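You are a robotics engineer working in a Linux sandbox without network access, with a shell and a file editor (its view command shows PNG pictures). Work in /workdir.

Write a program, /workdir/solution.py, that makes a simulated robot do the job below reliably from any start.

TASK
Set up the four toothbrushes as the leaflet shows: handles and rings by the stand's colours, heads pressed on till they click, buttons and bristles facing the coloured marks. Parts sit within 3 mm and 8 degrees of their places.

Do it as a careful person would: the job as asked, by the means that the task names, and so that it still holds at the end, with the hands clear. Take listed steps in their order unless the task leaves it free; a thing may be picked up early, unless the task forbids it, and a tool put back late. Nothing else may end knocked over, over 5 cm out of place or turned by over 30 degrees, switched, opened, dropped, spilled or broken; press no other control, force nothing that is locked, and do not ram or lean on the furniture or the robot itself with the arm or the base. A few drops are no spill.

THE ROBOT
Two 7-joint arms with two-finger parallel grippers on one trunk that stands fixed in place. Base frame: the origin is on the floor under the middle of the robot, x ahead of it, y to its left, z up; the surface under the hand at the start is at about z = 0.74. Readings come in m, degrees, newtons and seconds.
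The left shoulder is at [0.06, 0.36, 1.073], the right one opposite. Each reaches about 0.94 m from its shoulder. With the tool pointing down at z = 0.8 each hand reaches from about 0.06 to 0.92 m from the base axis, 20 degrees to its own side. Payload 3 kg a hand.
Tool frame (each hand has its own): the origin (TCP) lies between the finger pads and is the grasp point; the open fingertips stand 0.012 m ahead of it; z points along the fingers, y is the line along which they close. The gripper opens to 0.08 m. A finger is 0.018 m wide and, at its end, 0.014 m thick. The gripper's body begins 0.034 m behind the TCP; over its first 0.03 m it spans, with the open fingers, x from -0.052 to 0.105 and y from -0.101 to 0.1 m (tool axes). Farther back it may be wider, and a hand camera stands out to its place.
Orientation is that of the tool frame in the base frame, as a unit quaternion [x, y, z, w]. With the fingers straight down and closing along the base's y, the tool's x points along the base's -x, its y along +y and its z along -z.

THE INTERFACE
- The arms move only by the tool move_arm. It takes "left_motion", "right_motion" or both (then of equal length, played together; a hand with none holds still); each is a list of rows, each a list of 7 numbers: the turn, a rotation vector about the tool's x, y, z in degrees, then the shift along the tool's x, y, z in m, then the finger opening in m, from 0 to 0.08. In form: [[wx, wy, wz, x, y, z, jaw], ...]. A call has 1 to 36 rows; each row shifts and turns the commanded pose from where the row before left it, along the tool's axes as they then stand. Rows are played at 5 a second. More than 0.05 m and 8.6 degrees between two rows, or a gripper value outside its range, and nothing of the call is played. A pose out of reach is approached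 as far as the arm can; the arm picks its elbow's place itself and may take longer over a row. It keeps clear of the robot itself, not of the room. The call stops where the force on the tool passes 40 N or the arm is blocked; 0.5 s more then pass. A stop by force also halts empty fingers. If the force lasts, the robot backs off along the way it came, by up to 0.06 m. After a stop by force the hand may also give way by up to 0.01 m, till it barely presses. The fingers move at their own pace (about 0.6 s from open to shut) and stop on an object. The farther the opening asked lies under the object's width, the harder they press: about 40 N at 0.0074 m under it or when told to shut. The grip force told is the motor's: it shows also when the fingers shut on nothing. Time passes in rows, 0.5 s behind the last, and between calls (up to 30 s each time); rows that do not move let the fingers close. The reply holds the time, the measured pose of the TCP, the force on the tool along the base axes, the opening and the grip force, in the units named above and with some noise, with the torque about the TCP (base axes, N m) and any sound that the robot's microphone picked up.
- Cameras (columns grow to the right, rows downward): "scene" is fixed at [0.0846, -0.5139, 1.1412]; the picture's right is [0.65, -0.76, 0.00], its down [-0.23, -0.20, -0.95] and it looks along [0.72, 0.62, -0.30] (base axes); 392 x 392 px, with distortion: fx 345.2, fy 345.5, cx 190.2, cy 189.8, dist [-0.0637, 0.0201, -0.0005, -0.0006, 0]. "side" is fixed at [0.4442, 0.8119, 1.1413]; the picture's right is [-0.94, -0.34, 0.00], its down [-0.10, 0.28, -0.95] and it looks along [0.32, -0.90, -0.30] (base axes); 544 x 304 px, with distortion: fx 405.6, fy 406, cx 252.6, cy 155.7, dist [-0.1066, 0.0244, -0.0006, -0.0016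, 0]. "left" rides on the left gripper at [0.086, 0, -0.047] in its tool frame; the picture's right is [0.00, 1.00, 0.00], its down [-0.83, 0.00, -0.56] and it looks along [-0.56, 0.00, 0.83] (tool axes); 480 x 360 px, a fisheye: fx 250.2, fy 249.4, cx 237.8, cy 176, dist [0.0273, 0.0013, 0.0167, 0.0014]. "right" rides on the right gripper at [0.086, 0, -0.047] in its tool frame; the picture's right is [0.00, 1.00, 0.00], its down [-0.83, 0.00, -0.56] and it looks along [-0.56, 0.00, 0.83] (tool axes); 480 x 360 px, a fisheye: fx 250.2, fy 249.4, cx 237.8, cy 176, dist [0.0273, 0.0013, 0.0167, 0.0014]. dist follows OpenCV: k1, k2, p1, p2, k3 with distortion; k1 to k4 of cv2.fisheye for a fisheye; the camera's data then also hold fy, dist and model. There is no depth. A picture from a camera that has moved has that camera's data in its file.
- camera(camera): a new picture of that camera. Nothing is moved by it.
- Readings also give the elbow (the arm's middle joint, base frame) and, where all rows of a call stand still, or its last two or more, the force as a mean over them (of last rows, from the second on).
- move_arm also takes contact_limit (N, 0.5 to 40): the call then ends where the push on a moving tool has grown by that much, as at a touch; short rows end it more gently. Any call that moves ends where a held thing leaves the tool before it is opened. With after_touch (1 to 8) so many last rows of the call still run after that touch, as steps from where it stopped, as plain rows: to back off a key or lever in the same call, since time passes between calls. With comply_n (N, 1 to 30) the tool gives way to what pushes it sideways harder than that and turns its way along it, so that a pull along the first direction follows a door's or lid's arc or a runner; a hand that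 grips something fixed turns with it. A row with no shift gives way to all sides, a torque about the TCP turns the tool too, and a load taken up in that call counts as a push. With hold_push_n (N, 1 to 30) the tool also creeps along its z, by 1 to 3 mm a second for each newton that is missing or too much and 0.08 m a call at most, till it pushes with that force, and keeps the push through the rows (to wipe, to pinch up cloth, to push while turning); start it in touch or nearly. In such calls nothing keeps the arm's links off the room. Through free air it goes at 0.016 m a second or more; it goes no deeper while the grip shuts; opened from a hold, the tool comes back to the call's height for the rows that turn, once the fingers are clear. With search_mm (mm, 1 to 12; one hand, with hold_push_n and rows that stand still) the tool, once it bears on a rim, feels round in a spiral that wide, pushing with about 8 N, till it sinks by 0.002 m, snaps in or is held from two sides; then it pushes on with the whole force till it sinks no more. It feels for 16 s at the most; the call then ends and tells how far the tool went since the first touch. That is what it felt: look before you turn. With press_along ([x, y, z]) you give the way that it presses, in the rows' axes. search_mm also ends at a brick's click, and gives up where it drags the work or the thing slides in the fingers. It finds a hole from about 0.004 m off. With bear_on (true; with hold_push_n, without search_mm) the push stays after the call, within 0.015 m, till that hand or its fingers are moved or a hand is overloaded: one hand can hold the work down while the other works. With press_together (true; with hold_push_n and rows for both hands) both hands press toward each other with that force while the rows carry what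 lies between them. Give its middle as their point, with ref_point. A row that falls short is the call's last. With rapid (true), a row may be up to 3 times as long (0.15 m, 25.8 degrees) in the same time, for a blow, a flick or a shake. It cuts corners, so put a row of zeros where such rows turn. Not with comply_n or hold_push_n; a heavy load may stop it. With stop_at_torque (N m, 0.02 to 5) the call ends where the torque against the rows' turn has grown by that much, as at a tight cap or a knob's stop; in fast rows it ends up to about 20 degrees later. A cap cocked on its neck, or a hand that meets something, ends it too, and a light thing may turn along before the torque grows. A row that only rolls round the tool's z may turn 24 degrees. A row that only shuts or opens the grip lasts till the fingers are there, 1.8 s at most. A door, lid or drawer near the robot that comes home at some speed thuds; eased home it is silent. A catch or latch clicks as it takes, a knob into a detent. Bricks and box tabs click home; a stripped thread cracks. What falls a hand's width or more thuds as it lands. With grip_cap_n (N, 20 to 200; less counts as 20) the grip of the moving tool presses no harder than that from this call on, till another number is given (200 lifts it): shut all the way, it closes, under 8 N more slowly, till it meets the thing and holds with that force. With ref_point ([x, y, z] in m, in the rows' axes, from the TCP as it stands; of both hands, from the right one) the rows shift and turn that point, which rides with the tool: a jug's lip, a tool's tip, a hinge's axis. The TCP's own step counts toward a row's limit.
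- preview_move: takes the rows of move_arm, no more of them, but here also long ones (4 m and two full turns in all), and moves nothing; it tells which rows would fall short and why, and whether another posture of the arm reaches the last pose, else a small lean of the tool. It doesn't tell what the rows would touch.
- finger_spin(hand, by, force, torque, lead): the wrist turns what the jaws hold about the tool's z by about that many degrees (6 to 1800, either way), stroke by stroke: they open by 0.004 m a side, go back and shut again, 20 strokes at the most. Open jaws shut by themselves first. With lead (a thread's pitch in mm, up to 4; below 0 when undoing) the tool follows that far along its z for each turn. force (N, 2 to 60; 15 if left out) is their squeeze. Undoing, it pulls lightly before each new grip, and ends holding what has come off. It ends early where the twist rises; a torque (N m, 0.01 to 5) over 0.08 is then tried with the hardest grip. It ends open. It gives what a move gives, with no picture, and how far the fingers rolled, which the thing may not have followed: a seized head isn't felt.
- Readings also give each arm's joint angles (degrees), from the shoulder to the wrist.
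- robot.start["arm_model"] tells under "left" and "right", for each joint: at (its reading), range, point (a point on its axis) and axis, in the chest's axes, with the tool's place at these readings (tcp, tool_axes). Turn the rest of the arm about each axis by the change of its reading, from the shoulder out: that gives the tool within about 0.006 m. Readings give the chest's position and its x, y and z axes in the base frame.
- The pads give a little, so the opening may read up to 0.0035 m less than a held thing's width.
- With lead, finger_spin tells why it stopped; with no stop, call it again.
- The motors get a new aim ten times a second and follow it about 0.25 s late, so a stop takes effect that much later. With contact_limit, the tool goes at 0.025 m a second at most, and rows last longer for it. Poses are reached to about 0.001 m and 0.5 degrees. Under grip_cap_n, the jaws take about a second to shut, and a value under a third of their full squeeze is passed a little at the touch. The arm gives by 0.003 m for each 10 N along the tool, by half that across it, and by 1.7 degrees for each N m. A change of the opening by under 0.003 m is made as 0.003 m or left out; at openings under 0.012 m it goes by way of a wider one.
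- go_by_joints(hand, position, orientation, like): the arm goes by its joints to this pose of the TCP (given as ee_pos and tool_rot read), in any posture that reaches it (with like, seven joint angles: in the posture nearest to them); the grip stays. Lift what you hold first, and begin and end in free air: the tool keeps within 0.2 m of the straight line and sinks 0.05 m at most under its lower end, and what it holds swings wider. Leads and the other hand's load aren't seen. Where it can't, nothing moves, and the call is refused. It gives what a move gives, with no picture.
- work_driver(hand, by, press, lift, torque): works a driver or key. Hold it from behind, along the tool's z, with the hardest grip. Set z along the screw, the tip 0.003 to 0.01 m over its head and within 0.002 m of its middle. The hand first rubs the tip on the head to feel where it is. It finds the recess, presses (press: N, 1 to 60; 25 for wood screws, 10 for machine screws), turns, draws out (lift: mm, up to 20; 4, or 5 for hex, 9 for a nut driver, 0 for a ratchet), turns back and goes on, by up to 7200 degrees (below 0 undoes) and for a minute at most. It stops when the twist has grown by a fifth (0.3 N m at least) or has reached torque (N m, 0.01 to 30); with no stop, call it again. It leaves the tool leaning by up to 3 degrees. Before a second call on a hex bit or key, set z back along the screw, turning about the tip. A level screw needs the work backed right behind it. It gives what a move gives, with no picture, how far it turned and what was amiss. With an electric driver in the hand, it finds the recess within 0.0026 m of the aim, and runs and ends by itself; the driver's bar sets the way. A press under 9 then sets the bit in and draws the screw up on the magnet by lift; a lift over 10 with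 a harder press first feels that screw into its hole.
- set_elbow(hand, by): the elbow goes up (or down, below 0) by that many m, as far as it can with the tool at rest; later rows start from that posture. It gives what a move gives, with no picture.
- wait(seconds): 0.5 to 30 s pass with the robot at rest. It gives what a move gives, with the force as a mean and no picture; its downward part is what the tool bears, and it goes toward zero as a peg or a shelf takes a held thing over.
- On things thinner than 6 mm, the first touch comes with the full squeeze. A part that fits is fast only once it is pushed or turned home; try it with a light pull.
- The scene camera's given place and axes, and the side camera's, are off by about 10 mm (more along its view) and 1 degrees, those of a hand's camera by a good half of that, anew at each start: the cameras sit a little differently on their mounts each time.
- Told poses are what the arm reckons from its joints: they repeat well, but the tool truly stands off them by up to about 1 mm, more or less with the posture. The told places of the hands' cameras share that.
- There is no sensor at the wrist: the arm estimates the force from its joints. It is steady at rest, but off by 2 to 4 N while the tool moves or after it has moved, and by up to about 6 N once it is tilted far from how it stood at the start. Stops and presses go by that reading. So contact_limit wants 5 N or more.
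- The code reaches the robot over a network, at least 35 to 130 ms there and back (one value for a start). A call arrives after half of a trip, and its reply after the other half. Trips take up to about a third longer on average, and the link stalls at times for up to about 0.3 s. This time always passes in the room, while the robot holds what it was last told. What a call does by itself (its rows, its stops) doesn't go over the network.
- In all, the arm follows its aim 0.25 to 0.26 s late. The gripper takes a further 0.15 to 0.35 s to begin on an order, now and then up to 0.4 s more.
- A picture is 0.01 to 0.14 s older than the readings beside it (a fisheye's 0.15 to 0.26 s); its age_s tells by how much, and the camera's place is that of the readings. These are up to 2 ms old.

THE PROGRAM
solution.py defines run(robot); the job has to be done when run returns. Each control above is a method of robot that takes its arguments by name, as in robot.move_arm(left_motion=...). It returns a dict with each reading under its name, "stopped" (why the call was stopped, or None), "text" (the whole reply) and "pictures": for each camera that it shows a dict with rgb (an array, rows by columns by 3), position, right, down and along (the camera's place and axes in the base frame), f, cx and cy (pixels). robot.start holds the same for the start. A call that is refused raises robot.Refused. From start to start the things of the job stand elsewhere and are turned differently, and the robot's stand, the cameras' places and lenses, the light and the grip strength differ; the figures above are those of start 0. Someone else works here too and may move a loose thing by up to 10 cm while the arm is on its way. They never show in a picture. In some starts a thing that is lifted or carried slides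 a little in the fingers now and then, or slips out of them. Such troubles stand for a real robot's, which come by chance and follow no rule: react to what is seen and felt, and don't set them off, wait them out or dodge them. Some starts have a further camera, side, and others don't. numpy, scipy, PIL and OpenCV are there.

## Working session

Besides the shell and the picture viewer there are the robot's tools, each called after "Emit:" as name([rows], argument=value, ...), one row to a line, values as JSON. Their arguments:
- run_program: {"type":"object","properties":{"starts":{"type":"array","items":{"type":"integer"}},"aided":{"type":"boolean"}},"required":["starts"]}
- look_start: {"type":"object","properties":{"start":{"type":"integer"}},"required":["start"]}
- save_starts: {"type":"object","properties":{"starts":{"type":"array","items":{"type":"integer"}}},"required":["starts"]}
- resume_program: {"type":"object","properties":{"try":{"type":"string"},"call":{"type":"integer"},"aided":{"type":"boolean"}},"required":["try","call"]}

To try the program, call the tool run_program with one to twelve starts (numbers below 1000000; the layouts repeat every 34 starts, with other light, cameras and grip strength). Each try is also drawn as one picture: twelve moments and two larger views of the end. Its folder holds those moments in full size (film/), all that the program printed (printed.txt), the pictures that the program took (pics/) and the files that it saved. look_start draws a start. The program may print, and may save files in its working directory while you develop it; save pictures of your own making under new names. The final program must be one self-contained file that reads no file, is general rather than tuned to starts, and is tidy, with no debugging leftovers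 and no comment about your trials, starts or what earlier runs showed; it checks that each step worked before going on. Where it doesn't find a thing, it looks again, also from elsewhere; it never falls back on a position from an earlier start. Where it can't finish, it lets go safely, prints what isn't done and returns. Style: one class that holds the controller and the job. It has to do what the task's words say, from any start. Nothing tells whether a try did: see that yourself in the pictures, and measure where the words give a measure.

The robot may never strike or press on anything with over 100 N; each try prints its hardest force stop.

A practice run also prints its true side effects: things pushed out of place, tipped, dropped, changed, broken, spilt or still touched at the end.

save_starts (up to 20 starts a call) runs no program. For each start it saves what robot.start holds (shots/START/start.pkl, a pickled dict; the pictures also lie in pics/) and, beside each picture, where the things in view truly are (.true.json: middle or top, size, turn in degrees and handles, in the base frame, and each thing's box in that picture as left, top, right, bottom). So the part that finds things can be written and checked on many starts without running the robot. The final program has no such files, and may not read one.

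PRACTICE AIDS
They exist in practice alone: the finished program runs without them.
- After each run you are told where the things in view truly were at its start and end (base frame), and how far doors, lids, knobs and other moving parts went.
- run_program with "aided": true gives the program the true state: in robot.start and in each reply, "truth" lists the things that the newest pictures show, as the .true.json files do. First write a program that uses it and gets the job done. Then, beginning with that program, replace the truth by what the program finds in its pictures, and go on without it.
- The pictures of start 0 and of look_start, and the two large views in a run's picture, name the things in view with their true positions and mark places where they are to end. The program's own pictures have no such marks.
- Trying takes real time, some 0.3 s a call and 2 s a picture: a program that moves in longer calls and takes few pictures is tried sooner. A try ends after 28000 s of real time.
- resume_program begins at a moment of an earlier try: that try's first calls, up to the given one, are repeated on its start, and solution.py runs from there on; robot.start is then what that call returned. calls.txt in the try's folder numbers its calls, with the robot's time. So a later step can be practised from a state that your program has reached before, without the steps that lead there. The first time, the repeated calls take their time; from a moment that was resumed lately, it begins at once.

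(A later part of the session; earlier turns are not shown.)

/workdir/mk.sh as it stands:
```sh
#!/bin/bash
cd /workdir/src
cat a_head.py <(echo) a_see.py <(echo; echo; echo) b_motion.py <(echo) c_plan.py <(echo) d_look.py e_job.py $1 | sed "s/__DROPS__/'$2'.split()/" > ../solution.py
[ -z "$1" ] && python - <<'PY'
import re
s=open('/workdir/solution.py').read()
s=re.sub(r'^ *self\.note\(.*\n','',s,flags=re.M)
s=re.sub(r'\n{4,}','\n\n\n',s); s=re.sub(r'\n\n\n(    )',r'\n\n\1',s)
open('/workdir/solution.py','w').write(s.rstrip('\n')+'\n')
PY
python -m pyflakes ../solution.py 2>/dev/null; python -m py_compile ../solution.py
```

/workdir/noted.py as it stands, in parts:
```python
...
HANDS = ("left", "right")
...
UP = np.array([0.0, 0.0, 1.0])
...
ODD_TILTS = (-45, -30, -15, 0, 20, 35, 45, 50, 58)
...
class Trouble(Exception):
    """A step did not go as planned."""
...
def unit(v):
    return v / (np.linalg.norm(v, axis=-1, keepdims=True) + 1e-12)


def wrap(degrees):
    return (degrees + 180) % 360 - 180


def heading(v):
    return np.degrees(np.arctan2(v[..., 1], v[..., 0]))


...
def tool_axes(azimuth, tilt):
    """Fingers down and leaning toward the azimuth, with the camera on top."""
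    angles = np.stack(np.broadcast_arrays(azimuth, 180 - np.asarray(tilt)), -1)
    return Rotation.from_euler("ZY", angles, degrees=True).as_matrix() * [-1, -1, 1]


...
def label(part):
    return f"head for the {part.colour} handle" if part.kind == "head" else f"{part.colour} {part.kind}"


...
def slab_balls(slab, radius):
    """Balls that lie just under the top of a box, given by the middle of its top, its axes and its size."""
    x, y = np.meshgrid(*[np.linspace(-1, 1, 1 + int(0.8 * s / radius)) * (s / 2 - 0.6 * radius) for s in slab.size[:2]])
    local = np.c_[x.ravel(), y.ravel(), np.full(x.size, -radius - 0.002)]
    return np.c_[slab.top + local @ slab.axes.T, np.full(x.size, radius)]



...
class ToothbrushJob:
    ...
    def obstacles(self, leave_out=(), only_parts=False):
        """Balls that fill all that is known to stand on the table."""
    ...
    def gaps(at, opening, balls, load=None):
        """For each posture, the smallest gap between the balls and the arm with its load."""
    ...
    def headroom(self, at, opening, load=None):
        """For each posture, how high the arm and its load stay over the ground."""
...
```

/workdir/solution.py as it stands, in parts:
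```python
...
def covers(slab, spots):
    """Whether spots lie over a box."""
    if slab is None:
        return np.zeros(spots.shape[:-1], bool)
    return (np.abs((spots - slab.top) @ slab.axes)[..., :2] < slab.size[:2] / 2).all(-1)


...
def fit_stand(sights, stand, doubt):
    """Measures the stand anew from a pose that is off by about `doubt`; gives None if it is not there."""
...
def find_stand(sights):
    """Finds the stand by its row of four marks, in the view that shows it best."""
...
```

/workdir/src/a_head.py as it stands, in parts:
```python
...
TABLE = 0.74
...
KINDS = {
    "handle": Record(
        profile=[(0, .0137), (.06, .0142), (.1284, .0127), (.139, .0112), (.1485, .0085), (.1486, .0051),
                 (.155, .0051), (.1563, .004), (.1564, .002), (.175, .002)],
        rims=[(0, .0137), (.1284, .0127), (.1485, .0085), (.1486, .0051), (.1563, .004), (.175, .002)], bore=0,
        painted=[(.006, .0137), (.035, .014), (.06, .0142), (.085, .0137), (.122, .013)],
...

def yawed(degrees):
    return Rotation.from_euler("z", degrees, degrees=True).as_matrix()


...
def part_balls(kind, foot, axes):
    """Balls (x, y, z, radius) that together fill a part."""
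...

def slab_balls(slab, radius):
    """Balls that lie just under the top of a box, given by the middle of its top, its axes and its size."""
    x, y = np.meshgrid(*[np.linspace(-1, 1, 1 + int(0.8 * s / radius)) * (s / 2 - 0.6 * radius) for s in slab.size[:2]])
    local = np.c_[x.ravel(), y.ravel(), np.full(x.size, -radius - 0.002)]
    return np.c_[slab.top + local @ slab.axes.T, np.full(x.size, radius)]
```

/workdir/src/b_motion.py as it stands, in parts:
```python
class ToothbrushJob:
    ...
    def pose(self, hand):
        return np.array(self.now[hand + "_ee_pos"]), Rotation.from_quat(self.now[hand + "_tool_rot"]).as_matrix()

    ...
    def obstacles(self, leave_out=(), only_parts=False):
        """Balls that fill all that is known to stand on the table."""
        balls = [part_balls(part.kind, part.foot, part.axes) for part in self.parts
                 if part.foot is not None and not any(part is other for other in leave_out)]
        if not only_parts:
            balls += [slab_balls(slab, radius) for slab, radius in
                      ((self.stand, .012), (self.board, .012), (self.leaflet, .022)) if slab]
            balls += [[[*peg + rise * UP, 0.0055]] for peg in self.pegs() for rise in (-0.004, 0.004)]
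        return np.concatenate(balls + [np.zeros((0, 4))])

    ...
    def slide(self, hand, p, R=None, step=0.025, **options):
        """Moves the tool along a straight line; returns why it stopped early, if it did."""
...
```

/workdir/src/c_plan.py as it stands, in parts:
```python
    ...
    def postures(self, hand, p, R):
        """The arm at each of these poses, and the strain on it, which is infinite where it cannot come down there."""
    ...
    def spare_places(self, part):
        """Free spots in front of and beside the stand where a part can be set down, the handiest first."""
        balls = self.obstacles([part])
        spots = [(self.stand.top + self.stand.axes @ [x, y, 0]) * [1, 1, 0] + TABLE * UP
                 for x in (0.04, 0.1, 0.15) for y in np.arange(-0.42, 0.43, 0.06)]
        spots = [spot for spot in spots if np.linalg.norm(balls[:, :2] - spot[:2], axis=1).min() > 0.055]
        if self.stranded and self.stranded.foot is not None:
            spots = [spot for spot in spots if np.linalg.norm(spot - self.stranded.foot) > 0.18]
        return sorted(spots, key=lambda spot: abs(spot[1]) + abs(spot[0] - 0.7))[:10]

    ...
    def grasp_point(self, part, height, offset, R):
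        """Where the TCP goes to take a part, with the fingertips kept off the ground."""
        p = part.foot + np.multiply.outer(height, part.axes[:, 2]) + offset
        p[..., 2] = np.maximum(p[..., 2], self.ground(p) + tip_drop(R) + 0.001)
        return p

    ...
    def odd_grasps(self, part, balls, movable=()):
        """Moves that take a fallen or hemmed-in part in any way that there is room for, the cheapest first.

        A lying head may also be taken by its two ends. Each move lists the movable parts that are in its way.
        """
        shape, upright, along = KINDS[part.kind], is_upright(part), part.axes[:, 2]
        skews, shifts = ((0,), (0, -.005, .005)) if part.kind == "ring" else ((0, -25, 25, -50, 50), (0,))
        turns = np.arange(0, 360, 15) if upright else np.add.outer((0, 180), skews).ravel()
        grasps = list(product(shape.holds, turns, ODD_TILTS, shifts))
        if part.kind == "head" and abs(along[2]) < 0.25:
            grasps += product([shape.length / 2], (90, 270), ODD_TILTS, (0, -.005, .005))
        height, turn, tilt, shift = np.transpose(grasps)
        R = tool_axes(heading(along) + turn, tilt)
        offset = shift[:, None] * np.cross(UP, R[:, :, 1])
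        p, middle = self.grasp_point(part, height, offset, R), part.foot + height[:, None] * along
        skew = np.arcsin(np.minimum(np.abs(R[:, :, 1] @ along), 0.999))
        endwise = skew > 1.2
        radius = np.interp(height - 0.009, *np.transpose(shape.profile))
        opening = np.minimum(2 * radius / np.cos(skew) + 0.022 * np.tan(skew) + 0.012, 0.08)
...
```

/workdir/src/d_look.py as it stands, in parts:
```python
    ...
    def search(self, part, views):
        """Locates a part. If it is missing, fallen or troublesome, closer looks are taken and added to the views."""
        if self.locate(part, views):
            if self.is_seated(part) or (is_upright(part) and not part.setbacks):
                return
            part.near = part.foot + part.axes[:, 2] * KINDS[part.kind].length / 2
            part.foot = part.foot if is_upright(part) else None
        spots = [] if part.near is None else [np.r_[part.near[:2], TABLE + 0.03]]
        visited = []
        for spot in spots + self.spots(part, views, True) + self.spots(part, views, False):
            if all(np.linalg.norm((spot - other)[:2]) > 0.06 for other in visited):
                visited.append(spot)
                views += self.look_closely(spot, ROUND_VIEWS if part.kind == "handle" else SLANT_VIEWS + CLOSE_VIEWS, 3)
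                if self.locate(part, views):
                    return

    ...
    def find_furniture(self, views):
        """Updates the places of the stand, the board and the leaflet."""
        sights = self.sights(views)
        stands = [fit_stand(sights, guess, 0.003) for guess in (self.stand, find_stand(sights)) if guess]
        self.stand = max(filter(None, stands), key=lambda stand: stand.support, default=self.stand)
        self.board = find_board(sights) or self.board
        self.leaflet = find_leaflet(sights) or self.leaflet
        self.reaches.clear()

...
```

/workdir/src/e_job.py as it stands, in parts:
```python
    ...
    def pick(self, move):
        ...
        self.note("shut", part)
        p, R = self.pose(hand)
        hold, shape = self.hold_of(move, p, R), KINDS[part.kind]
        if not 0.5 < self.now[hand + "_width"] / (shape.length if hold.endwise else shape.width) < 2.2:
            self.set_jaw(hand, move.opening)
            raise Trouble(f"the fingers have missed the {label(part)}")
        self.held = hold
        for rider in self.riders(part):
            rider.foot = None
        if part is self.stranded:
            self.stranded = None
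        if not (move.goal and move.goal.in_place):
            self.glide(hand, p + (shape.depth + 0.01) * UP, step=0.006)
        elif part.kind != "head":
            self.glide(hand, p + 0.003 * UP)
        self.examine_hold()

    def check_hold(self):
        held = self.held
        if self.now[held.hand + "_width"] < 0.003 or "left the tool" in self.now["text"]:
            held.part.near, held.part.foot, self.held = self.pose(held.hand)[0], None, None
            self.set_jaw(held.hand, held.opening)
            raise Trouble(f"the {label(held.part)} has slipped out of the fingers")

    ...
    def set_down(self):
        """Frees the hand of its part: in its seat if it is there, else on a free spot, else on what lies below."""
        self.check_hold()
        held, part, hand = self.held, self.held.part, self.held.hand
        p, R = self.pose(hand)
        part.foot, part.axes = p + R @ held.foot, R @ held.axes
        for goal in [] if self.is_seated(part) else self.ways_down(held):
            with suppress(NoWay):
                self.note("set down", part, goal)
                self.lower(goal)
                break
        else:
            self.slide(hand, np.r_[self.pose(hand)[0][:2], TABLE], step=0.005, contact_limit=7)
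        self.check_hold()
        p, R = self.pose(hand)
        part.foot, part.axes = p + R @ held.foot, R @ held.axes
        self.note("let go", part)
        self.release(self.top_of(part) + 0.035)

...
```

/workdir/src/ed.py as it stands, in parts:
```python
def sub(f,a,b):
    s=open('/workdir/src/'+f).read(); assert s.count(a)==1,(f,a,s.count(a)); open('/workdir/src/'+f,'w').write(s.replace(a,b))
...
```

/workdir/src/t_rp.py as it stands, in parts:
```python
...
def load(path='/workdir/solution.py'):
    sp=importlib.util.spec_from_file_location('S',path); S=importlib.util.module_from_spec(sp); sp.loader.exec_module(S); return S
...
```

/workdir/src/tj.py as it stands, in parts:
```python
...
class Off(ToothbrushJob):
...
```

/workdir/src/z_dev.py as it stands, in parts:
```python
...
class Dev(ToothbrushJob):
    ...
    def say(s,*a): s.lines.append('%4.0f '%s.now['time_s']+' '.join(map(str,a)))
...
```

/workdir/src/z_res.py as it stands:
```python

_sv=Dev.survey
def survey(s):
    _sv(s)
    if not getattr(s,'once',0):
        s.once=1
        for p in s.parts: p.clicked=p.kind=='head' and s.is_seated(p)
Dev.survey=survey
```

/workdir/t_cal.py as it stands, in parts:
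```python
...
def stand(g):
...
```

View /workdir/vedge.png

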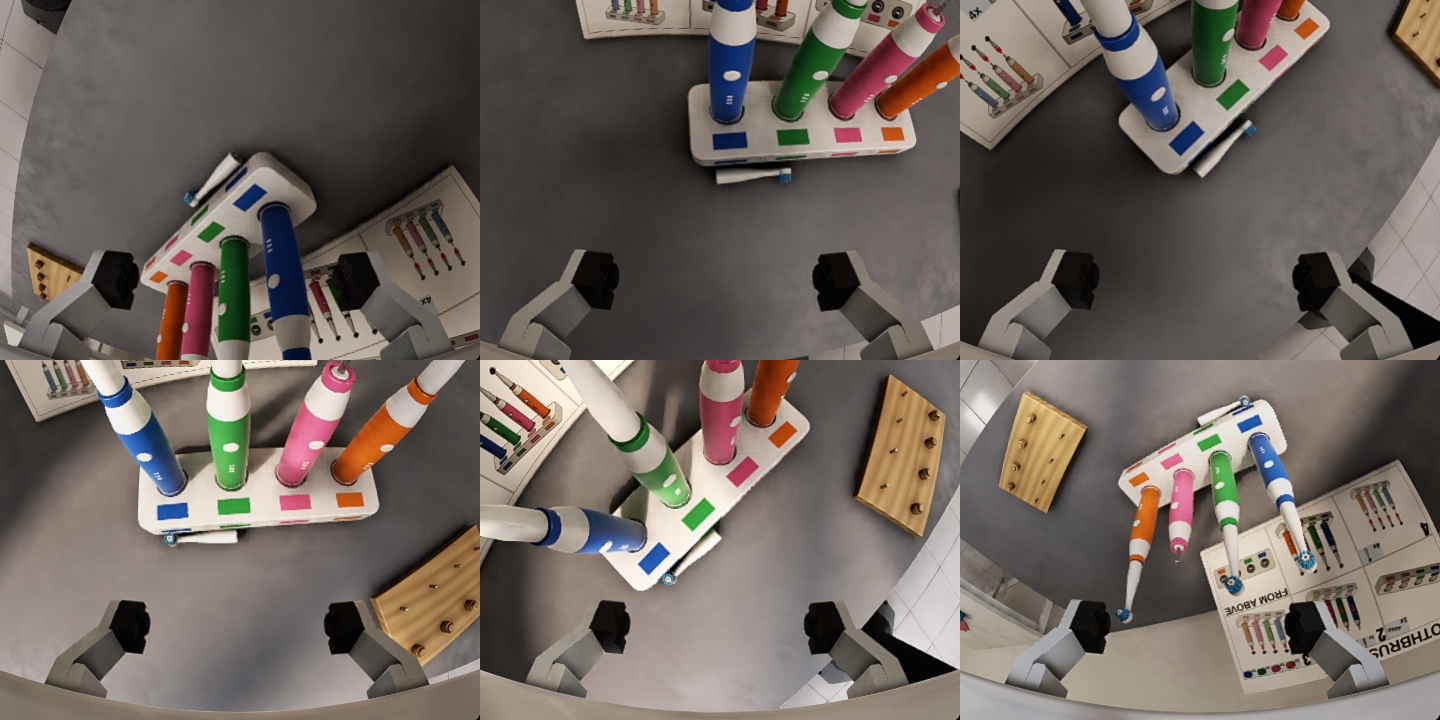

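```bash
cd /workdir/src; cat > t_edge.py <<'E'
from tj import *
import __main__
for s,foot,hd in ((1018,[.729,.101,.746],None),(1022,[.733,.128,.751],None)):
    L=pickle.load(open(f'/workdir/runs/044_start{s}/log.pkl','rb')); J=Off()
    J.stand,J.board,J.parts,_=pickle.loads(L[-1]['state'])
    t=[t for e in L[-30:] for t in e['truth'] or [] if t['name']=='brush head' and t['tilt']>45][-1]; c=np.array(t['centre'])
    part=next(p for p in J.parts if p.kind=='head' and not p.clicked); part.setbacks=1
    z=unit((c-foot)*[1,1,0]); part.axes=np.c_[UP,np.cross(z,UP),z]; part.foot=c-z*.0363
    print(s,((c-J.stand.top)@J.stand.axes),len(J.odd_grasps(part,J.obstacles([part]))))
    balls=J.obstacles([part]); slab=slab_balls(J.stand,.012); pb=J.obstacles([part],True)
    for turn,tilt in product((90,270),ODD_TILTS):
        R=tool_axes(np.array([heading(z)+turn]),np.array([tilt])); n=J.stand.axes[:,0]
        p=J.grasp_point(part,np.array([.0363]),.005*n[None],R); row=[]
        for h in HANDS:
            at,cost=J.postures(h,p,R); row.append('%s %5.1f slab %5.1f parts %5.1f head %5.1f'%(h[0],cost[0],1e3*J.gaps(at,.08,slab)[0],1e3*J.gaps(at,.08,pb)[0],1e3*J.headroom(at,.08)[0]))
        print('  az %4.0f tilt %3d'%(wrap(heading(z)+turn),tilt),' | '.join(row))
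E
python t_edge.py
```

```text
1018 [ 0.0501 -0.0658 -0.023 ] 0
  az   -3 tilt -45 l   inf slab  -6.9 parts -50.3 head -11.2 | r   inf slab   0.6 parts -16.6 head  -1.9
  az   -3 tilt -30 l   inf slab -34.8 parts -36.0 head -130.5 | r   inf slab   6.1 parts -11.0 head -115.8
  az   -3 tilt -15 l   0.2 slab  -0.9 parts -32.1 head   1.0 | r   inf slab   0.2 parts  -0.6 head -132.4
  az   -3 tilt   0 l   0.2 slab   0.7 parts  -9.6 head   1.0 | r   0.5 slab   0.7 parts  -9.6 head   1.0
  az   -3 tilt  20 l   0.2 slab  -0.3 parts -10.9 head   1.0 | r   0.5 slab  -0.3 parts -10.9 head   1.0
  az   -3 tilt  35 l   0.6 slab  -3.2 parts  -4.8 head   1.0 | r   0.6 slab  -3.2 parts  -4.8 head   1.0
  az   -3 tilt  45 l   1.6 slab  -4.7 parts  11.6 head -16.3 | r   0.7 slab  -4.7 parts  11.6 head -16.3
  az   -3 tilt  50 l   2.3 slab  -5.1 parts  20.2 head -15.2 | r   0.8 slab  -5.1 parts  20.2 head -15.2
  az   -3 tilt  58 l   3.2 slab  -5.2 parts  34.8 head -24.6 | r   1.0 slab  -5.2 parts  34.8 head -13.7
  az  177 tilt -45 l   1.6 slab  -4.7 parts  36.2 head -22.3 | r   0.7 slab  -4.7 parts  36.2 head -22.3
  az  177 tilt -30 l   0.3 slab  -2.1 parts  25.8 head   1.0 | r   0.5 slab  -2.1 parts  25.8 head   1.0
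  az  177 tilt -15 l   0.2 slab   0.3 parts  10.6 head   1.0 | r   0.4 slab   0.3 parts  10.6 head   1.0
  az  177 tilt   0 l   0.2 slab   0.7 parts  -1.1 head   1.0 | r   0.5 slab   0.7 parts  -1.1 head   1.0
  az  177 tilt  20 l   0.6 slab  -2.0 parts -31.7 head   1.0 | r   inf slab   2.7 parts  -4.5 head -121.5
  az  177 tilt  35 l   inf slab  20.6 parts -48.3 head  18.4 | r   inf slab   6.8 parts -13.3 head -93.0
  az  177 tilt  45 l   inf slab  19.7 parts -50.3 head  29.1 | r   inf slab  35.8 parts -16.5 head  32.7
  az  177 tilt  50 l   inf slab  22.9 parts -45.2 head  32.0 | r   inf slab  39.1 parts -20.6 head  34.7
  az  177 tilt  58 l   inf slab  33.1 parts -35.4 head  36.7 | r   inf slab  46.3 parts -31.5 head  38.2
1022 [ 0.0456 -0.0641 -0.023 ] 0
  az -180 tilt -45 l   2.4 slab  -6.7 parts  31.7 head -22.3 | r   0.8 slab  -6.7 parts  31.7 head -22.3
  az -180 tilt -30 l   0.4 slab  -4.0 parts  22.5 head -20.0 | r   0.7 slab  -4.0 parts  22.5 head -20.0
  az -180 tilt -15 l   0.1 slab  -1.8 parts   7.3 head   1.0 | r   inf slab   7.4 parts  20.4 head  12.0
  az -180 tilt   0 l   0.1 slab  -1.4 parts  -4.2 head   1.0 | r   inf slab  35.6 parts  53.7 head -146.4
  az -180 tilt  20 l   0.1 slab  -3.4 parts -33.1 head  -7.1 | r   inf slab  40.6 parts  36.4 head -113.8
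  az -180 tilt  35 l   inf slab  13.8 parts -34.7 head  11.1 | r   inf slab  42.2 parts  30.0 head -88.3
  az -180 tilt  45 l   inf slab  12.8 parts -43.2 head  10.3 | r   inf slab  41.0 parts  25.1 head -70.5
  az -180 tilt  50 l   inf slab  11.8 parts -49.0 head   9.5 | r   inf slab  62.0 parts -16.2 head  40.5
  az -180 tilt  58 l   inf slab  19.3 parts -51.4 head  32.1 | r   inf slab  68.1 parts -38.7 head  43.5
  az    0 tilt -45 l   inf slab -11.8 parts -43.3 head -18.7 | r   inf slab  40.9 parts  25.1 head -97.7
  az    0 tilt -30 l   inf slab  -7.7 parts -38.8 head  -5.4 | r   inf slab  42.0 parts  31.4 head -102.8
  az    0 tilt -15 l   0.1 slab  -2.4 parts -33.0 head  -6.3 | r   inf slab  39.3 parts  39.7 head -122.1
  az    0 tilt   0 l   0.1 slab  -1.4 parts  -7.2 head   1.0 | r   inf slab  35.5 parts  53.6 head -146.4
  az    0 tilt  20 l   0.1 slab  -2.3 parts -11.9 head -22.8 | r   inf slab -12.0 parts -14.0 head -73.0
  az    0 tilt  35 l   0.9 slab  -4.9 parts  -7.8 head -18.7 | r   0.7 slab  -4.9 parts  -7.8 head -18.7
  az    0 tilt  45 l   2.4 slab  -6.7 parts   8.4 head -16.3 | r   0.8 slab  -6.7 parts   8.4 head -16.3
  az    0 tilt  50 l   inf slab  -9.8 parts  13.9 head -15.2 | r   0.9 slab  -7.2 parts  17.0 head -15.2
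  az    0 tilt  58 l   inf slab -12.0 parts  21.9 head -27.7 | r   1.0 slab  -7.3 parts  31.6 head -13.7
```

```bash
cd /workdir/src; python - <<'E'
from ed import *
sub('a_head.py','''def slab_balls(slab, radius):
    """Balls that lie just under the top of a box, given by the middle of its top, its axes and its size."""
    x, y = np.meshgrid(*[np.linspace(-1, 1, 1 + int(0.8 * s / radius)) * (s / 2 - 0.6 * radius) for s in slab.size[:2]])
''','''def slab_balls(slab, radius, inset):
    """Balls that lie just under the top of a box, given by the middle of its top, its axes and its size."""
    x, y = np.meshgrid(*[np.linspace(-1, 1, 1 + int(0.8 * s / radius)) * (s / 2 - inset) for s in slab.size[:2]])
''')
sub('b_motion.py','''            balls += [slab_balls(slab, radius) for slab, radius in
                      ((self.stand, .012), (self.board, .012), (self.leaflet, .022)) if slab]
''','''            balls += [slab_balls(slab, radius, inset) for slab, radius, inset in
                      ((self.stand, .012, .0105), (self.board, .012, .009), (self.leaflet, .022, .013)) if slab]
''')
sub('c_plan.py','''(90, 270), ODD_TILTS, (0, -.005, .005))''','''(90, 270), ODD_TILTS, (0, -.006, .006))''')
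E
sed -i 's/slab_balls(J.stand,.012)/slab_balls(J.stand,.012,.0105)/' t_edge.py; python t_edge.py | grep -v ' az '; cd ..; ./mk.sh "z_dev.py z_res.py" ""; awk '$2>899 && $2<912' runs/044_start1018/calls.txt; awk '$2>908 && $2<920' runs/044_start1022/calls.txt
```

```text
1018 [ 0.0501 -0.0658 -0.023 ] 4
1022 [ 0.0456 -0.0641 -0.023 ] 1
668 899.5 s move_arm
669 901.9 s move_arm
670 902.7 s move_arm
671 906.3 s go_by_joints
672 909.7 s go_by_joints
661 910.5 s move_arm
662 911.3 s move_arm
663 912.1 s move_arm
664 913.9 s go_by_joints
665 915.0 s wait
666 915.2 s camera
667 917.9 s go_by_joints
668 919.0 s wait
669 919.1 s camera
```

Emit:
resume_program(try="044_start1018", call=672, aided=true)

```text
start 1018: the program ran to its end; ended at 1773 s after 488 calls; force stops 0; side effects: none; picture: runs/045_start1018/film.png
truly, at the start (base frame, m): blue toothbrush handle middle [0.627, 0.24, 0.828], turned -73.0 degrees; blue marker ring middle [0.614, -0.352, 0.768], turned -82.0 degrees; green toothbrush handle middle [0.864, 0.355, 0.828], turned -144.0 degrees; green marker ring middle [0.599, -0.253, 0.768], turned -82.0 degrees; pink toothbrush handle middle [0.588, 0.302, 0.828], turned -51.0 degrees; pink marker ring middle [0.621, -0.402, 0.768], turned -82.0 degrees; orange toothbrush handle middle [0.768, 0.269, 0.828], turned -92.0 degrees; orange marker ring middle [0.607, -0.303, 0.768], turned -82.0 degrees; brush head middle [0.653, -0.245, 0.79], turned -102.0 degrees; brush head middle [0.66, -0.295, 0.79], turned -67.0 degrees; brush head middle [0.668, -0.344, 0.79], turned -82.0 degrees; brush head middle [0.675, -0.395, 0.79], turned -52.0 degrees; brush head board middle [0.638, -0.323, 0.754], turned -82.0 degrees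; toothbrush charging stand middle [0.778, 0.0, 0.755], turned -90.0 degrees
truly, at the end (base frame, m): blue toothbrush handle middle [0.786, 0.087, 0.835], turned -91.0 degrees; blue marker ring middle [0.786, 0.087, 0.9], turned -82.0 degrees; green toothbrush handle middle [0.786, 0.029, 0.835], turned -91.0 degrees; green marker ring middle [0.785, 0.029, 0.9], turned -61.0 degrees; pink toothbrush handle middle [0.787, -0.03, 0.835], turned -92.0 degrees; pink marker ring middle [0.786, -0.029, 0.9], turned -78.0 degrees; orange toothbrush handle middle [0.787, -0.087, 0.835], turned -89.0 degrees; orange marker ring middle [0.786, -0.086, 0.9], turned -83.0 degrees; brush head middle [0.785, 0.087, 0.94], turned -88.0 degrees; brush head middle [0.784, 0.029, 0.94], turned -89.0 degrees; brush head middle [0.785, -0.029, 0.94], turned -93.0 degrees; brush head middle [0.785, -0.087, 0.94], turned -88.0 degrees; brush head board middle [0.638, -0.323, 0.754], turned -82.0 degrees
Looking again: the fingers have missed the blue ring.
All four toothbrushes are set up.
moves 4 ['TROUBLE the fingers have missed the blue ring']
```

Emit:
resume_program(try="044_start1022", call=666, aided=true)

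```text
start 1022: the program ran to its end; ended at 1965 s after 513 calls; force stops 3, the hardest at 57 N; side effects: none; picture: runs/046_start1022/film.png
truly, at the start (base frame, m): blue toothbrush handle middle [0.601, 0.293, 0.828], turned -86.0 degrees; blue marker ring middle [0.619, -0.157, 0.768], turned -70.0 degrees; green toothbrush handle middle [0.732, 0.491, 0.828], turned -112.0 degrees; green marker ring middle [0.585, -0.063, 0.768], turned -70.0 degrees; pink toothbrush handle middle [0.633, 0.434, 0.828], turned -68.0 degrees; pink marker ring middle [0.636, -0.204, 0.768], turned -70.0 degrees; orange toothbrush handle middle [0.666, 0.267, 0.828], turned -127.0 degrees; orange marker ring middle [0.602, -0.11, 0.768], turned -70.0 degrees; brush head middle [0.635, -0.044, 0.79], turned -90.0 degrees; brush head middle [0.653, -0.092, 0.79], turned -55.0 degrees; brush head middle [0.67, -0.138, 0.79], turned -70.0 degrees; brush head middle [0.688, -0.186, 0.79], turned -40.0 degrees; brush head board middle [0.637, -0.124, 0.754], turned -70.0 degrees
truly, at the end (base frame, m): blue toothbrush handle middle [0.8, 0.072, 0.835], turned -123.0 degrees; blue marker ring middle [0.8, 0.072, 0.9], turned -142.0 degrees; green toothbrush handle middle [0.79, 0.016, 0.835], turned -100.0 degrees; green marker ring middle [0.79, 0.015, 0.9], turned -74.0 degrees; pink toothbrush handle middle [0.78, -0.04, 0.835], turned -100.0 degrees; pink marker ring middle [0.779, -0.04, 0.9], turned -34.0 degrees; orange toothbrush handle middle [0.769, -0.099, 0.835], turned -103.0 degrees; orange marker ring middle [0.769, -0.099, 0.9], turned -85.0 degrees; brush head middle [0.798, 0.073, 0.94], turned -101.0 degrees; brush head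 middle [0.789, 0.016, 0.94], turned -101.0 degrees; brush head middle [0.778, -0.04, 0.94], turned -100.0 degrees; brush head middle [0.767, -0.099, 0.94], turned -104.0 degrees
Looking again: the arm was stopped on its way.
Looking again: the arm was stopped on its way.
Looking again: the arm was stopped on its way.
All four toothbrushes are set up.
moves 3 ['TROUBLE the arm was stopped on its way', 'TROUBLE the arm was stopped on its way', 'TROUBLE the arm was stopped on its way']
```

```bash
cd /workdir; for d in $(ls -d runs/04[56]_*); do echo == $d; grep -v 'locate\|button\|SURVEY\|INSPECT' $d/dev.txt | grep -A6 'open 0.080\|TROUBLE' | cut -c1-130 | head -30; done
```

```text
== runs/045_start1018
1256 TROUBLE the fingers have missed the blue ring
1385 MOVE pink head left tilt -15 az 180 h 0.0363 RESCUE open 0.080 cost 7.1 up 0.01 [0.729 0.101 0.746]
1405   58 examine sup 0.91 d [0.9 -0.1 -0.2] rot [-0.9 -2.8 -1.4] err [-0.1 -0.6 -0.1] yaw-95 TILT 90 
1407   59 examine sup 0.86 d [-0.2 0.1 0.2] rot [0.3 0.3 0.3] err [-0.1 -0.5 -0.0] yaw-94 TILT 90 
1414   60 examine sup 0.70 d [1.5 -0.8 0.3] rot [1.3 0.7 1.0] err [2.1 -1.3 -0.6] yaw-94 TILT 90 
1417    shut z 0.7555 F [-1.2 -0.2 -0.6] w 0.0716 q [31 53 -8 91 -2 22 28]
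1420   61 hold sup 0.82 d [-0.4 -1.0 -0.2] rot [-0.3 -1.0 0.2] err [2.2 -1.0 -0.0] yaw-90 TILT 90 
1420   setdown [0.607 0.025 0.747] up 0.00 cost 0.5
== runs/046_start1022
1398 TROUBLE the arm was stopped on its way
1460    !! stopped in row 2 (left hand): the force on the tool passed its limit at 46 N (the readings are from after the stop); th
1460 TROUBLE the arm was stopped on its way
1538    !! stopped in row 2 (left hand): the force on the tool passed its limit at 47 N (the readings are from after the stop); th
1538 TROUBLE the arm was stopped on its way
1685 MOVE pink head left tilt -30 az 89 h 0.0490 RESCUE open 0.020 cost 1.2 up -0.05 [0.733 0.129 0.747]
1703   81 examine sup 0.86 d [-0.2 0.6 0.2] rot [-0.9 -1.2 0.1] err [0.2 1.6 -0.5] yaw+172 TILT 94 
1705   82 examine sup 0.88 d [-0.2 -0.1 0.0] rot [-0.2 -1.2 -0.1] err [0.0 1.6 -0.6] yaw-172 TILT 94 
1712   83 examine sup 0.76 d [-0.0 -0.3 0.0] rot [0.2 0.3 0.0] err [-0.0 1.3 -0.5] yaw-176 TILT 94 
1714    shut z 0.7557 F [1.2 -0.2 -0.3] w 0.0074 q [-14 57 29 92 11 34 -97]
1717   84 hold sup 0.77 d [1.2 -1.8 1.0] rot [-0.5 3.3 1.8] err [1.0 -0.3 -0.2] yaw+148 TILT 94 
```

```bash
cd /workdir; grep -v 'button' runs/046_start1022/dev.txt | cut -c1-150 | head -75; head -3 runs/046_start1022/calls.txt
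```

```text
 946 mount left 6 29.35067388293889
 982 mount right 5 85.13678900217666
 982   13 locate blue handle 1 0.55 [0.787 0.188 0.748] sup 0.61 hd -180 up 1.00
 982   13 locate blue handle 3 0.54 [0.787 0.188 0.748] sup 0.60 hd -1 up 1.00
 982   13 locate blue handle 4 0.11 [0.668 0.192 0.788] sup 0.21 hd 144 up -0.04
 982   13 locate green handle 1 0.38 [0.787 0.13 0.748] sup 0.57 hd 180 up 1.00
 982   13 locate green handle 3 0.36 [0.787 0.13 0.748] sup 0.54 hd 3 up 1.00
 982   13 locate green handle 4 0.14 [0.67 0.124 0.783] sup 0.27 hd -88 up -0.00
1013   15 locate green handle 1 0.39 [0.787 0.13 0.748] sup 0.52 hd 177 up 1.00
1013   15 locate green handle 4 0.36 [0.787 0.13 0.748] sup 0.50 hd 5 up 1.00
1013   15 locate green handle 8 0.10 [0.818 0.078 0.783] sup 0.24 hd 83 up 0.11
1025   15 locate green handle 1 0.39 [0.787 0.13 0.748] sup 0.52 hd 177 up 1.00
1025   15 locate green handle 4 0.36 [0.787 0.13 0.748] sup 0.50 hd 5 up 1.00
1025   15 locate green handle 8 0.10 [0.818 0.078 0.783] sup 0.24 hd 83 up 0.11
1025   15 locate pink handle 1 0.42 [0.787 0.072 0.748] sup 0.63 hd 177 up 1.00
1025   15 locate pink handle 4 0.41 [0.787 0.072 0.748] sup 0.61 hd -4 up 1.00
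1025   15 locate pink handle 8 0.09 [0.797 0.117 0.79] sup 0.30 hd 24 up -0.06
1046   16 locate pink handle 1 0.35 [0.787 0.072 0.748] sup 0.57 hd 176 up 1.00
1046   16 locate pink handle 4 0.35 [0.787 0.072 0.748] sup 0.56 hd -4 up 1.00
1046   16 locate pink handle 16 0.09 [0.799 0.117 0.788] sup 0.30 hd 40 up -0.05
1077   18 locate pink handle 1 0.30 [0.788 0.072 0.748] sup 0.55 hd 177 up 1.00
1077   18 locate pink handle 4 0.29 [0.788 0.072 0.748] sup 0.53 hd -3 up 1.00
1077   18 locate pink handle 8 0.11 [0.835 -0.001 0.785] sup 0.26 hd -128 up -0.04
1090   19 locate pink handle 1 0.27 [0.788 0.072 0.748] sup 0.52 hd 177 up 1.00
1090   19 locate pink handle 4 0.26 [0.788 0.072 0.748] sup 0.51 hd -4 up 1.00
1090   19 locate pink handle 8 0.10 [0.759 -0.103 0.786] sup 0.22 hd -56 up -0.03
1105   19 locate pink handle 1 0.27 [0.788 0.072 0.748] sup 0.52 hd 177 up 1.00
1105   19 locate pink handle 4 0.26 [0.788 0.072 0.748] sup 0.51 hd -4 up 1.00
1105   19 locate pink handle 8 0.10 [0.759 -0.103 0.786] sup 0.22 hd -56 up -0.03
1105   19 locate orange handle 1 0.49 [0.787 0.014 0.748] sup 0.49 hd 178 up 1.00
1105   19 locate orange handle 4 0.47 [0.787 0.014 0.748] sup 0.47 hd -3 up 1.00
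1105   19 locate orange handle 16 0.18 [0.808 -0.033 0.788] sup 0.25 hd -7 up -0.05
1198   31 locate blue handle 1 0.21 [0.787 0.188 0.748] sup 0.40 hd -180 up 1.00
1198   31 locate blue handle 4 0.36 [0.801 0.073 0.748] sup 0.45 hd 7 up 1.00
1198   31 locate blue handle 8 0.10 [0.836 0.116 0.8] sup 0.23 hd 51 up -0.14
1217   33 locate blue handle 1 0.17 [0.787 0.188 0.748] sup 0.35 hd 179 up 1.00
1217   33 locate blue handle 4 0.42 [0.801 0.073 0.747] sup 0.45 hd 7 up 1.00
1217   33 locate blue handle 8 0.12 [0.804 0.139 0.784] sup 0.25 hd -112 up 0.13
1230   34 locate blue handle 1 0.15 [0.787 0.188 0.748] sup 0.33 hd 179 up 1.00
1230   34 locate blue handle 4 0.44 [0.802 0.073 0.747] sup 0.46 hd 6 up 1.00
1230   34 locate blue handle 8 0.13 [0.877 0.024 0.785] sup 0.22 hd 39 up -0.03
1244   34 locate blue handle 1 0.15 [0.787 0.188 0.748] sup 0.33 hd 179 up 1.00
1244   34 locate blue handle 4 0.44 [0.802 0.073 0.747] sup 0.46 hd 6 up 1.00
1244   34 locate blue handle 8 0.13 [0.877 0.024 0.785] sup 0.22 hd 39 up -0.03
1244   34 locate orange handle 1 0.45 [0.787 0.014 0.748] sup 0.47 hd -178 up 1.00
1244   34 locate orange handle 3 0.41 [0.79 0.017 0.748] sup 0.48 hd 1 up 1.00
1244   34 locate orange handle 8 0.12 [0.807 -0.033 0.787] sup 0.24 hd -66 up -0.03
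1244   34 locate green handle 1 0.10 [0.786 0.13 0.749] sup 0.31 hd 177 up 1.00
1244   34 locate green handle 4 0.10 [0.786 0.13 0.748] sup 0.31 hd -1 up 1.00
1244   34 locate green handle 4 0.02 [0.706 0.082 0.826] sup 0.16 hd 133 up -0.32
1276   35 locate green handle 1 0.09 [0.786 0.13 0.749] sup 0.30 hd 177 up 1.00
1276   35 locate green handle 4 0.09 [0.786 0.13 0.749] sup 0.29 hd 4 up 1.00
1276   35 locate green handle 4 0.02 [0.715 0.096 0.798] sup 0.17 hd 114 up -0.12
1291   37 locate green handle 1 0.08 [0.786 0.13 0.748] sup 0.28 hd 179 up 1.00
1291   37 locate green handle 4 0.08 [0.786 0.13 0.748] sup 0.27 hd 1 up 1.00
1291   37 locate green handle 4 0.02 [0.749 -0.03 0.79] sup 0.24 hd -20 up -0.05
1303   37 locate green handle 1 0.08 [0.786 0.13 0.748] sup 0.28 hd 179 up 1.00
1303   37 locate green handle 4 0.08 [0.786 0.13 0.748] sup 0.27 hd 1 up 1.00
1303   37 locate green handle 4 0.02 [0.749 -0.03 0.79] sup 0.24 hd -20 up -0.05
1303   37 locate pink handle 1 0.10 [0.787 0.072 0.748] sup 0.39 hd 178 up 1.00
1303   37 locate pink handle 4 0.31 [0.781 -0.041 0.74] sup 0.31 hd 3 up 1.00
1303   37 locate pink handle 8 0.19 [0.786 -0.095 0.764] sup 0.24 hd 125 up 0.21
1328   38 locate pink handle 1 0.09 [0.787 0.072 0.748] sup 0.38 hd 178 up 1.00
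1328   38 locate pink handle 4 0.31 [0.781 -0.041 0.74] sup 0.31 hd 3 up 1.00
1328   38 locate pink handle 8 0.20 [0.788 -0.094 0.763] sup 0.23 hd 91 up 0.23
1352   39 locate pink handle 1 0.08 [0.787 0.072 0.748] sup 0.36 hd -178 up 1.00
1352   39 locate pink handle 4 0.31 [0.781 -0.041 0.74] sup 0.31 hd 3 up 1.00
1352   39 locate pink handle 8 0.20 [0.787 -0.094 0.764] sup 0.22 hd 117 up 0.24
1379   41 locate blue ring 8 0.00
1379   41 locate blue ring 8 0.36 [0.793 0.075 0.771] sup 0.36 hd 0 up 1.00
1379   41 locate blue ring 12 0.49 [0.796 0.07 0.775] sup 0.49 hd -132 up 0.19
1398    !! stopped in row 3 (left hand): the force on the tool passed its limit at 57 N (the readings are from after the stop); the commanded pose is 
1398 TROUBLE the arm was stopped on its way
1438   48 locate orange handle 1 0.03 [0.791 0.016 0.748] sup 0.70 hd 169 up 1.00
1438   48 locate orange handle 4 0.74 [0.77 -0.099 0.748] sup 0.74 hd 0 up 1.00
1 1.0 s move_arm
2 1.8 s move_arm
3 2.7 s move_arm
```

View /workdir/runs/046_start1022/film.png

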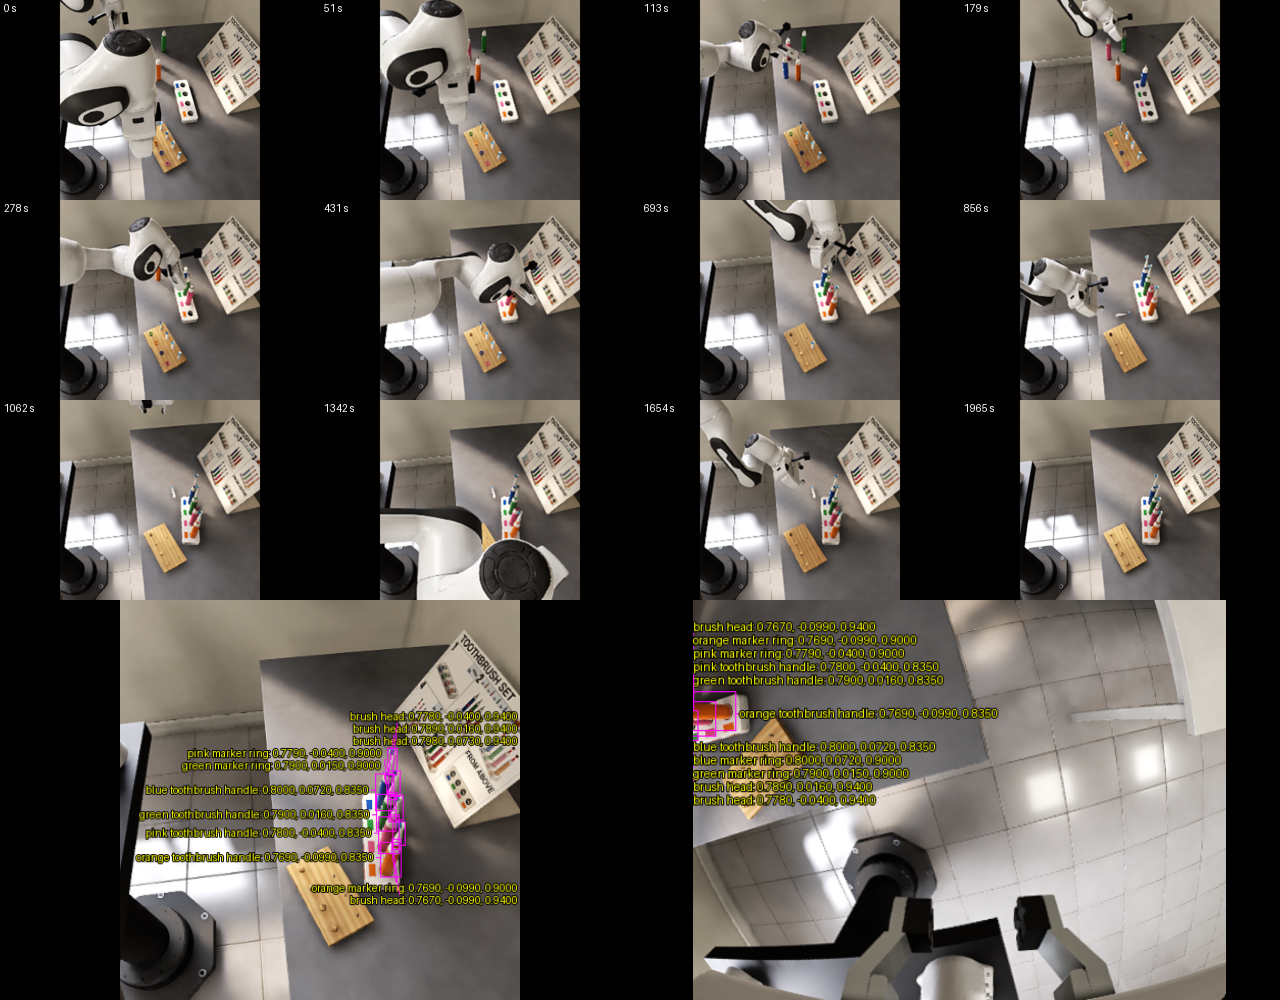

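```bash
cd /workdir/src; cat z_shift.py; python - <<'E'
from ed import *
sub('b_motion.py','''        """Balls that fill all that is known to stand on the table."""
        balls = [part_balls(part.kind, part.foot, part.axes) for part in self.parts
                 if part.foot is not None and not any(part is other for other in leave_out)]
        if not only_parts:
''','''        """Balls that fill all that stands on the table; a part that went missing in the stand may still be there."""
        parts = [part for part in self.parts if not any(part is other for other in leave_out)]
        balls = [part_balls(part.kind, part.foot, part.axes) for part in parts if part.foot is not None]
        if not only_parts:
            balls += [part_balls(part.kind, part.near, self.stand.axes) for part in parts
                      if part.foot is None and part.near is not None and covers(self.stand, part.near)]
''')
sub('d_look.py','''            part.near = part.foot + part.axes[:, 2] * KINDS[part.kind].length / 2
''','''            part.near = on_table(part.foot + part.axes[:, 2] * KINDS[part.kind].length / 2)
''')
sub('d_look.py','''[np.r_[part.near[:2], TABLE + 0.03]]''','''[on_table(part.near) + 0.03 * UP]''')
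sub('e_job.py','''held.part.near, held.part.foot, self.held = self.pose(held.hand)[0], None, None''','''held.part.near, held.part.foot, self.held = on_table(self.pose(held.hand)[0]), None, None''')
sub('e_job.py','''            rider.foot = None
''','''            rider.foot = rider.near = None
''')
sub('e_job.py','''self.slide(hand, np.r_[self.pose(hand)[0][:2], TABLE], step=0.005''','''self.slide(hand, on_table(self.pose(hand)[0]), step=0.005''')
sub('c_plan.py','''        spots = [(self.stand.top + self.stand.axes @ [x, y, 0]) * [1, 1, 0] + TABLE * UP
''','''        spots = [on_table(self.stand.top + self.stand.axes @ [x, y, 0])
''')
sub('a_head.py','''def yawed(degrees):''','''def on_table(point):
    return np.r_[point[:2], TABLE]


def yawed(degrees):''')
sub('d_look.py','''        """Updates the places of the stand, the board and the leaflet."""
        sights = self.sights(views)
        stands = [fit_stand(sights, guess, 0.003) for guess in (self.stand, find_stand(sights)) if guess]
        self.stand = max(filter(None, stands), key=lambda stand: stand.support, default=self.stand)
''','''        """Updates the places of the stand with what is seated in it, of the board and of the leaflet."""
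        sights, former, seated = self.sights(views), self.stand, list(filter(self.is_seated, self.parts))
        stands = [fit_stand(sights, guess, 0.003) for guess in (former, find_stand(sights)) if guess]
        self.stand = max(filter(None, stands), key=lambda stand: stand.support, default=former)
        turn = self.stand.axes @ former.axes.T
        for part in seated:
            part.foot, part.axes = self.stand.top + turn @ (part.foot - former.top), turn @ part.axes
''')
E
cd ..; ./mk.sh && python tidy.py; awk 'length>120' solution.py
```

```text
_next=Dev.next_move; _survey=Dev.survey; _inspect=Dev.inspect
def shove(s,what):
    a=s.rng.uniform(0,2*np.pi); d=s.rng.uniform(.03,.1)*np.array([np.cos(a),np.sin(a),0]); s.say('SHIFT',what,d.round(3).tolist()); s.reaches.clear(); return d
def survey(s):
    _survey(s)
    if not hasattr(s,'n'): s.n=0
    s.n+=1
    if s.n==1 and 'H' in DROPS:
        m=s.plan([p for p in s.parts if p.kind=='handle']); m.part.foot=m.part.foot+shove(s,label(m.part))
    if s.n==1+('H' in DROPS) and 'S' in DROPS: s.stand.top=s.stand.top+shove(s,'stand')
def inspect(s):
    _inspect(s)
    if 'B' in DROPS and not hasattr(s,'b'):
        s.b=1; d=shove(s,'board'); s.board.top=s.board.top+d
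        for p in s.parts:
            if p.kind!='handle': p.foot=p.foot+d
Dev.survey=survey; Dev.inspect=inspect
unused top: ['__init__']
attrs never read: {'white'}
```

```bash
cd /workdir; cat > src/z_lose.py <<'E'

_nm=Dev.next_move; _loc=Dev.locate
def next_move(s):
    if sum(p.clicked for p in s.parts)==3 and not getattr(s,'staged',0):
        s.staged=1; a=s.rng.uniform(0,2*np.pi); d=s.rng.uniform(.03,.1)*np.array([np.cos(a),np.sin(a),0])
        h=s.hand; p=s.pose(h)[0]; s.slide(h,np.r_[p[:2],max(p[2],1.08)])
        seated=list(filter(s.is_seated,s.parts)); s.stand.top=s.stand.top+d
        for p in seated: p.foot=p.foot+d
        for kind in ('handle','head'):
            c=[p for p in seated if p.kind==kind]; c[s.rng.integers(len(c))].fail=2
        s.say('SHIFT',d.round(3).tolist()); raise Trouble('staged')
    return _nm(s)
def locate(s,part,views):
    if getattr(part,'fail',0):
        part.fail-=1; part.near=part.near if part.foot is None else part.foot; part.foot=None; s.say('FAKE MISS',label(part)); return False
    return _loc(s,part,views)
Dev.next_move=next_move; Dev.locate=locate
E
./mk.sh "z_dev.py z_lose.py" "ring head handle"
```

```text
(no output)
```

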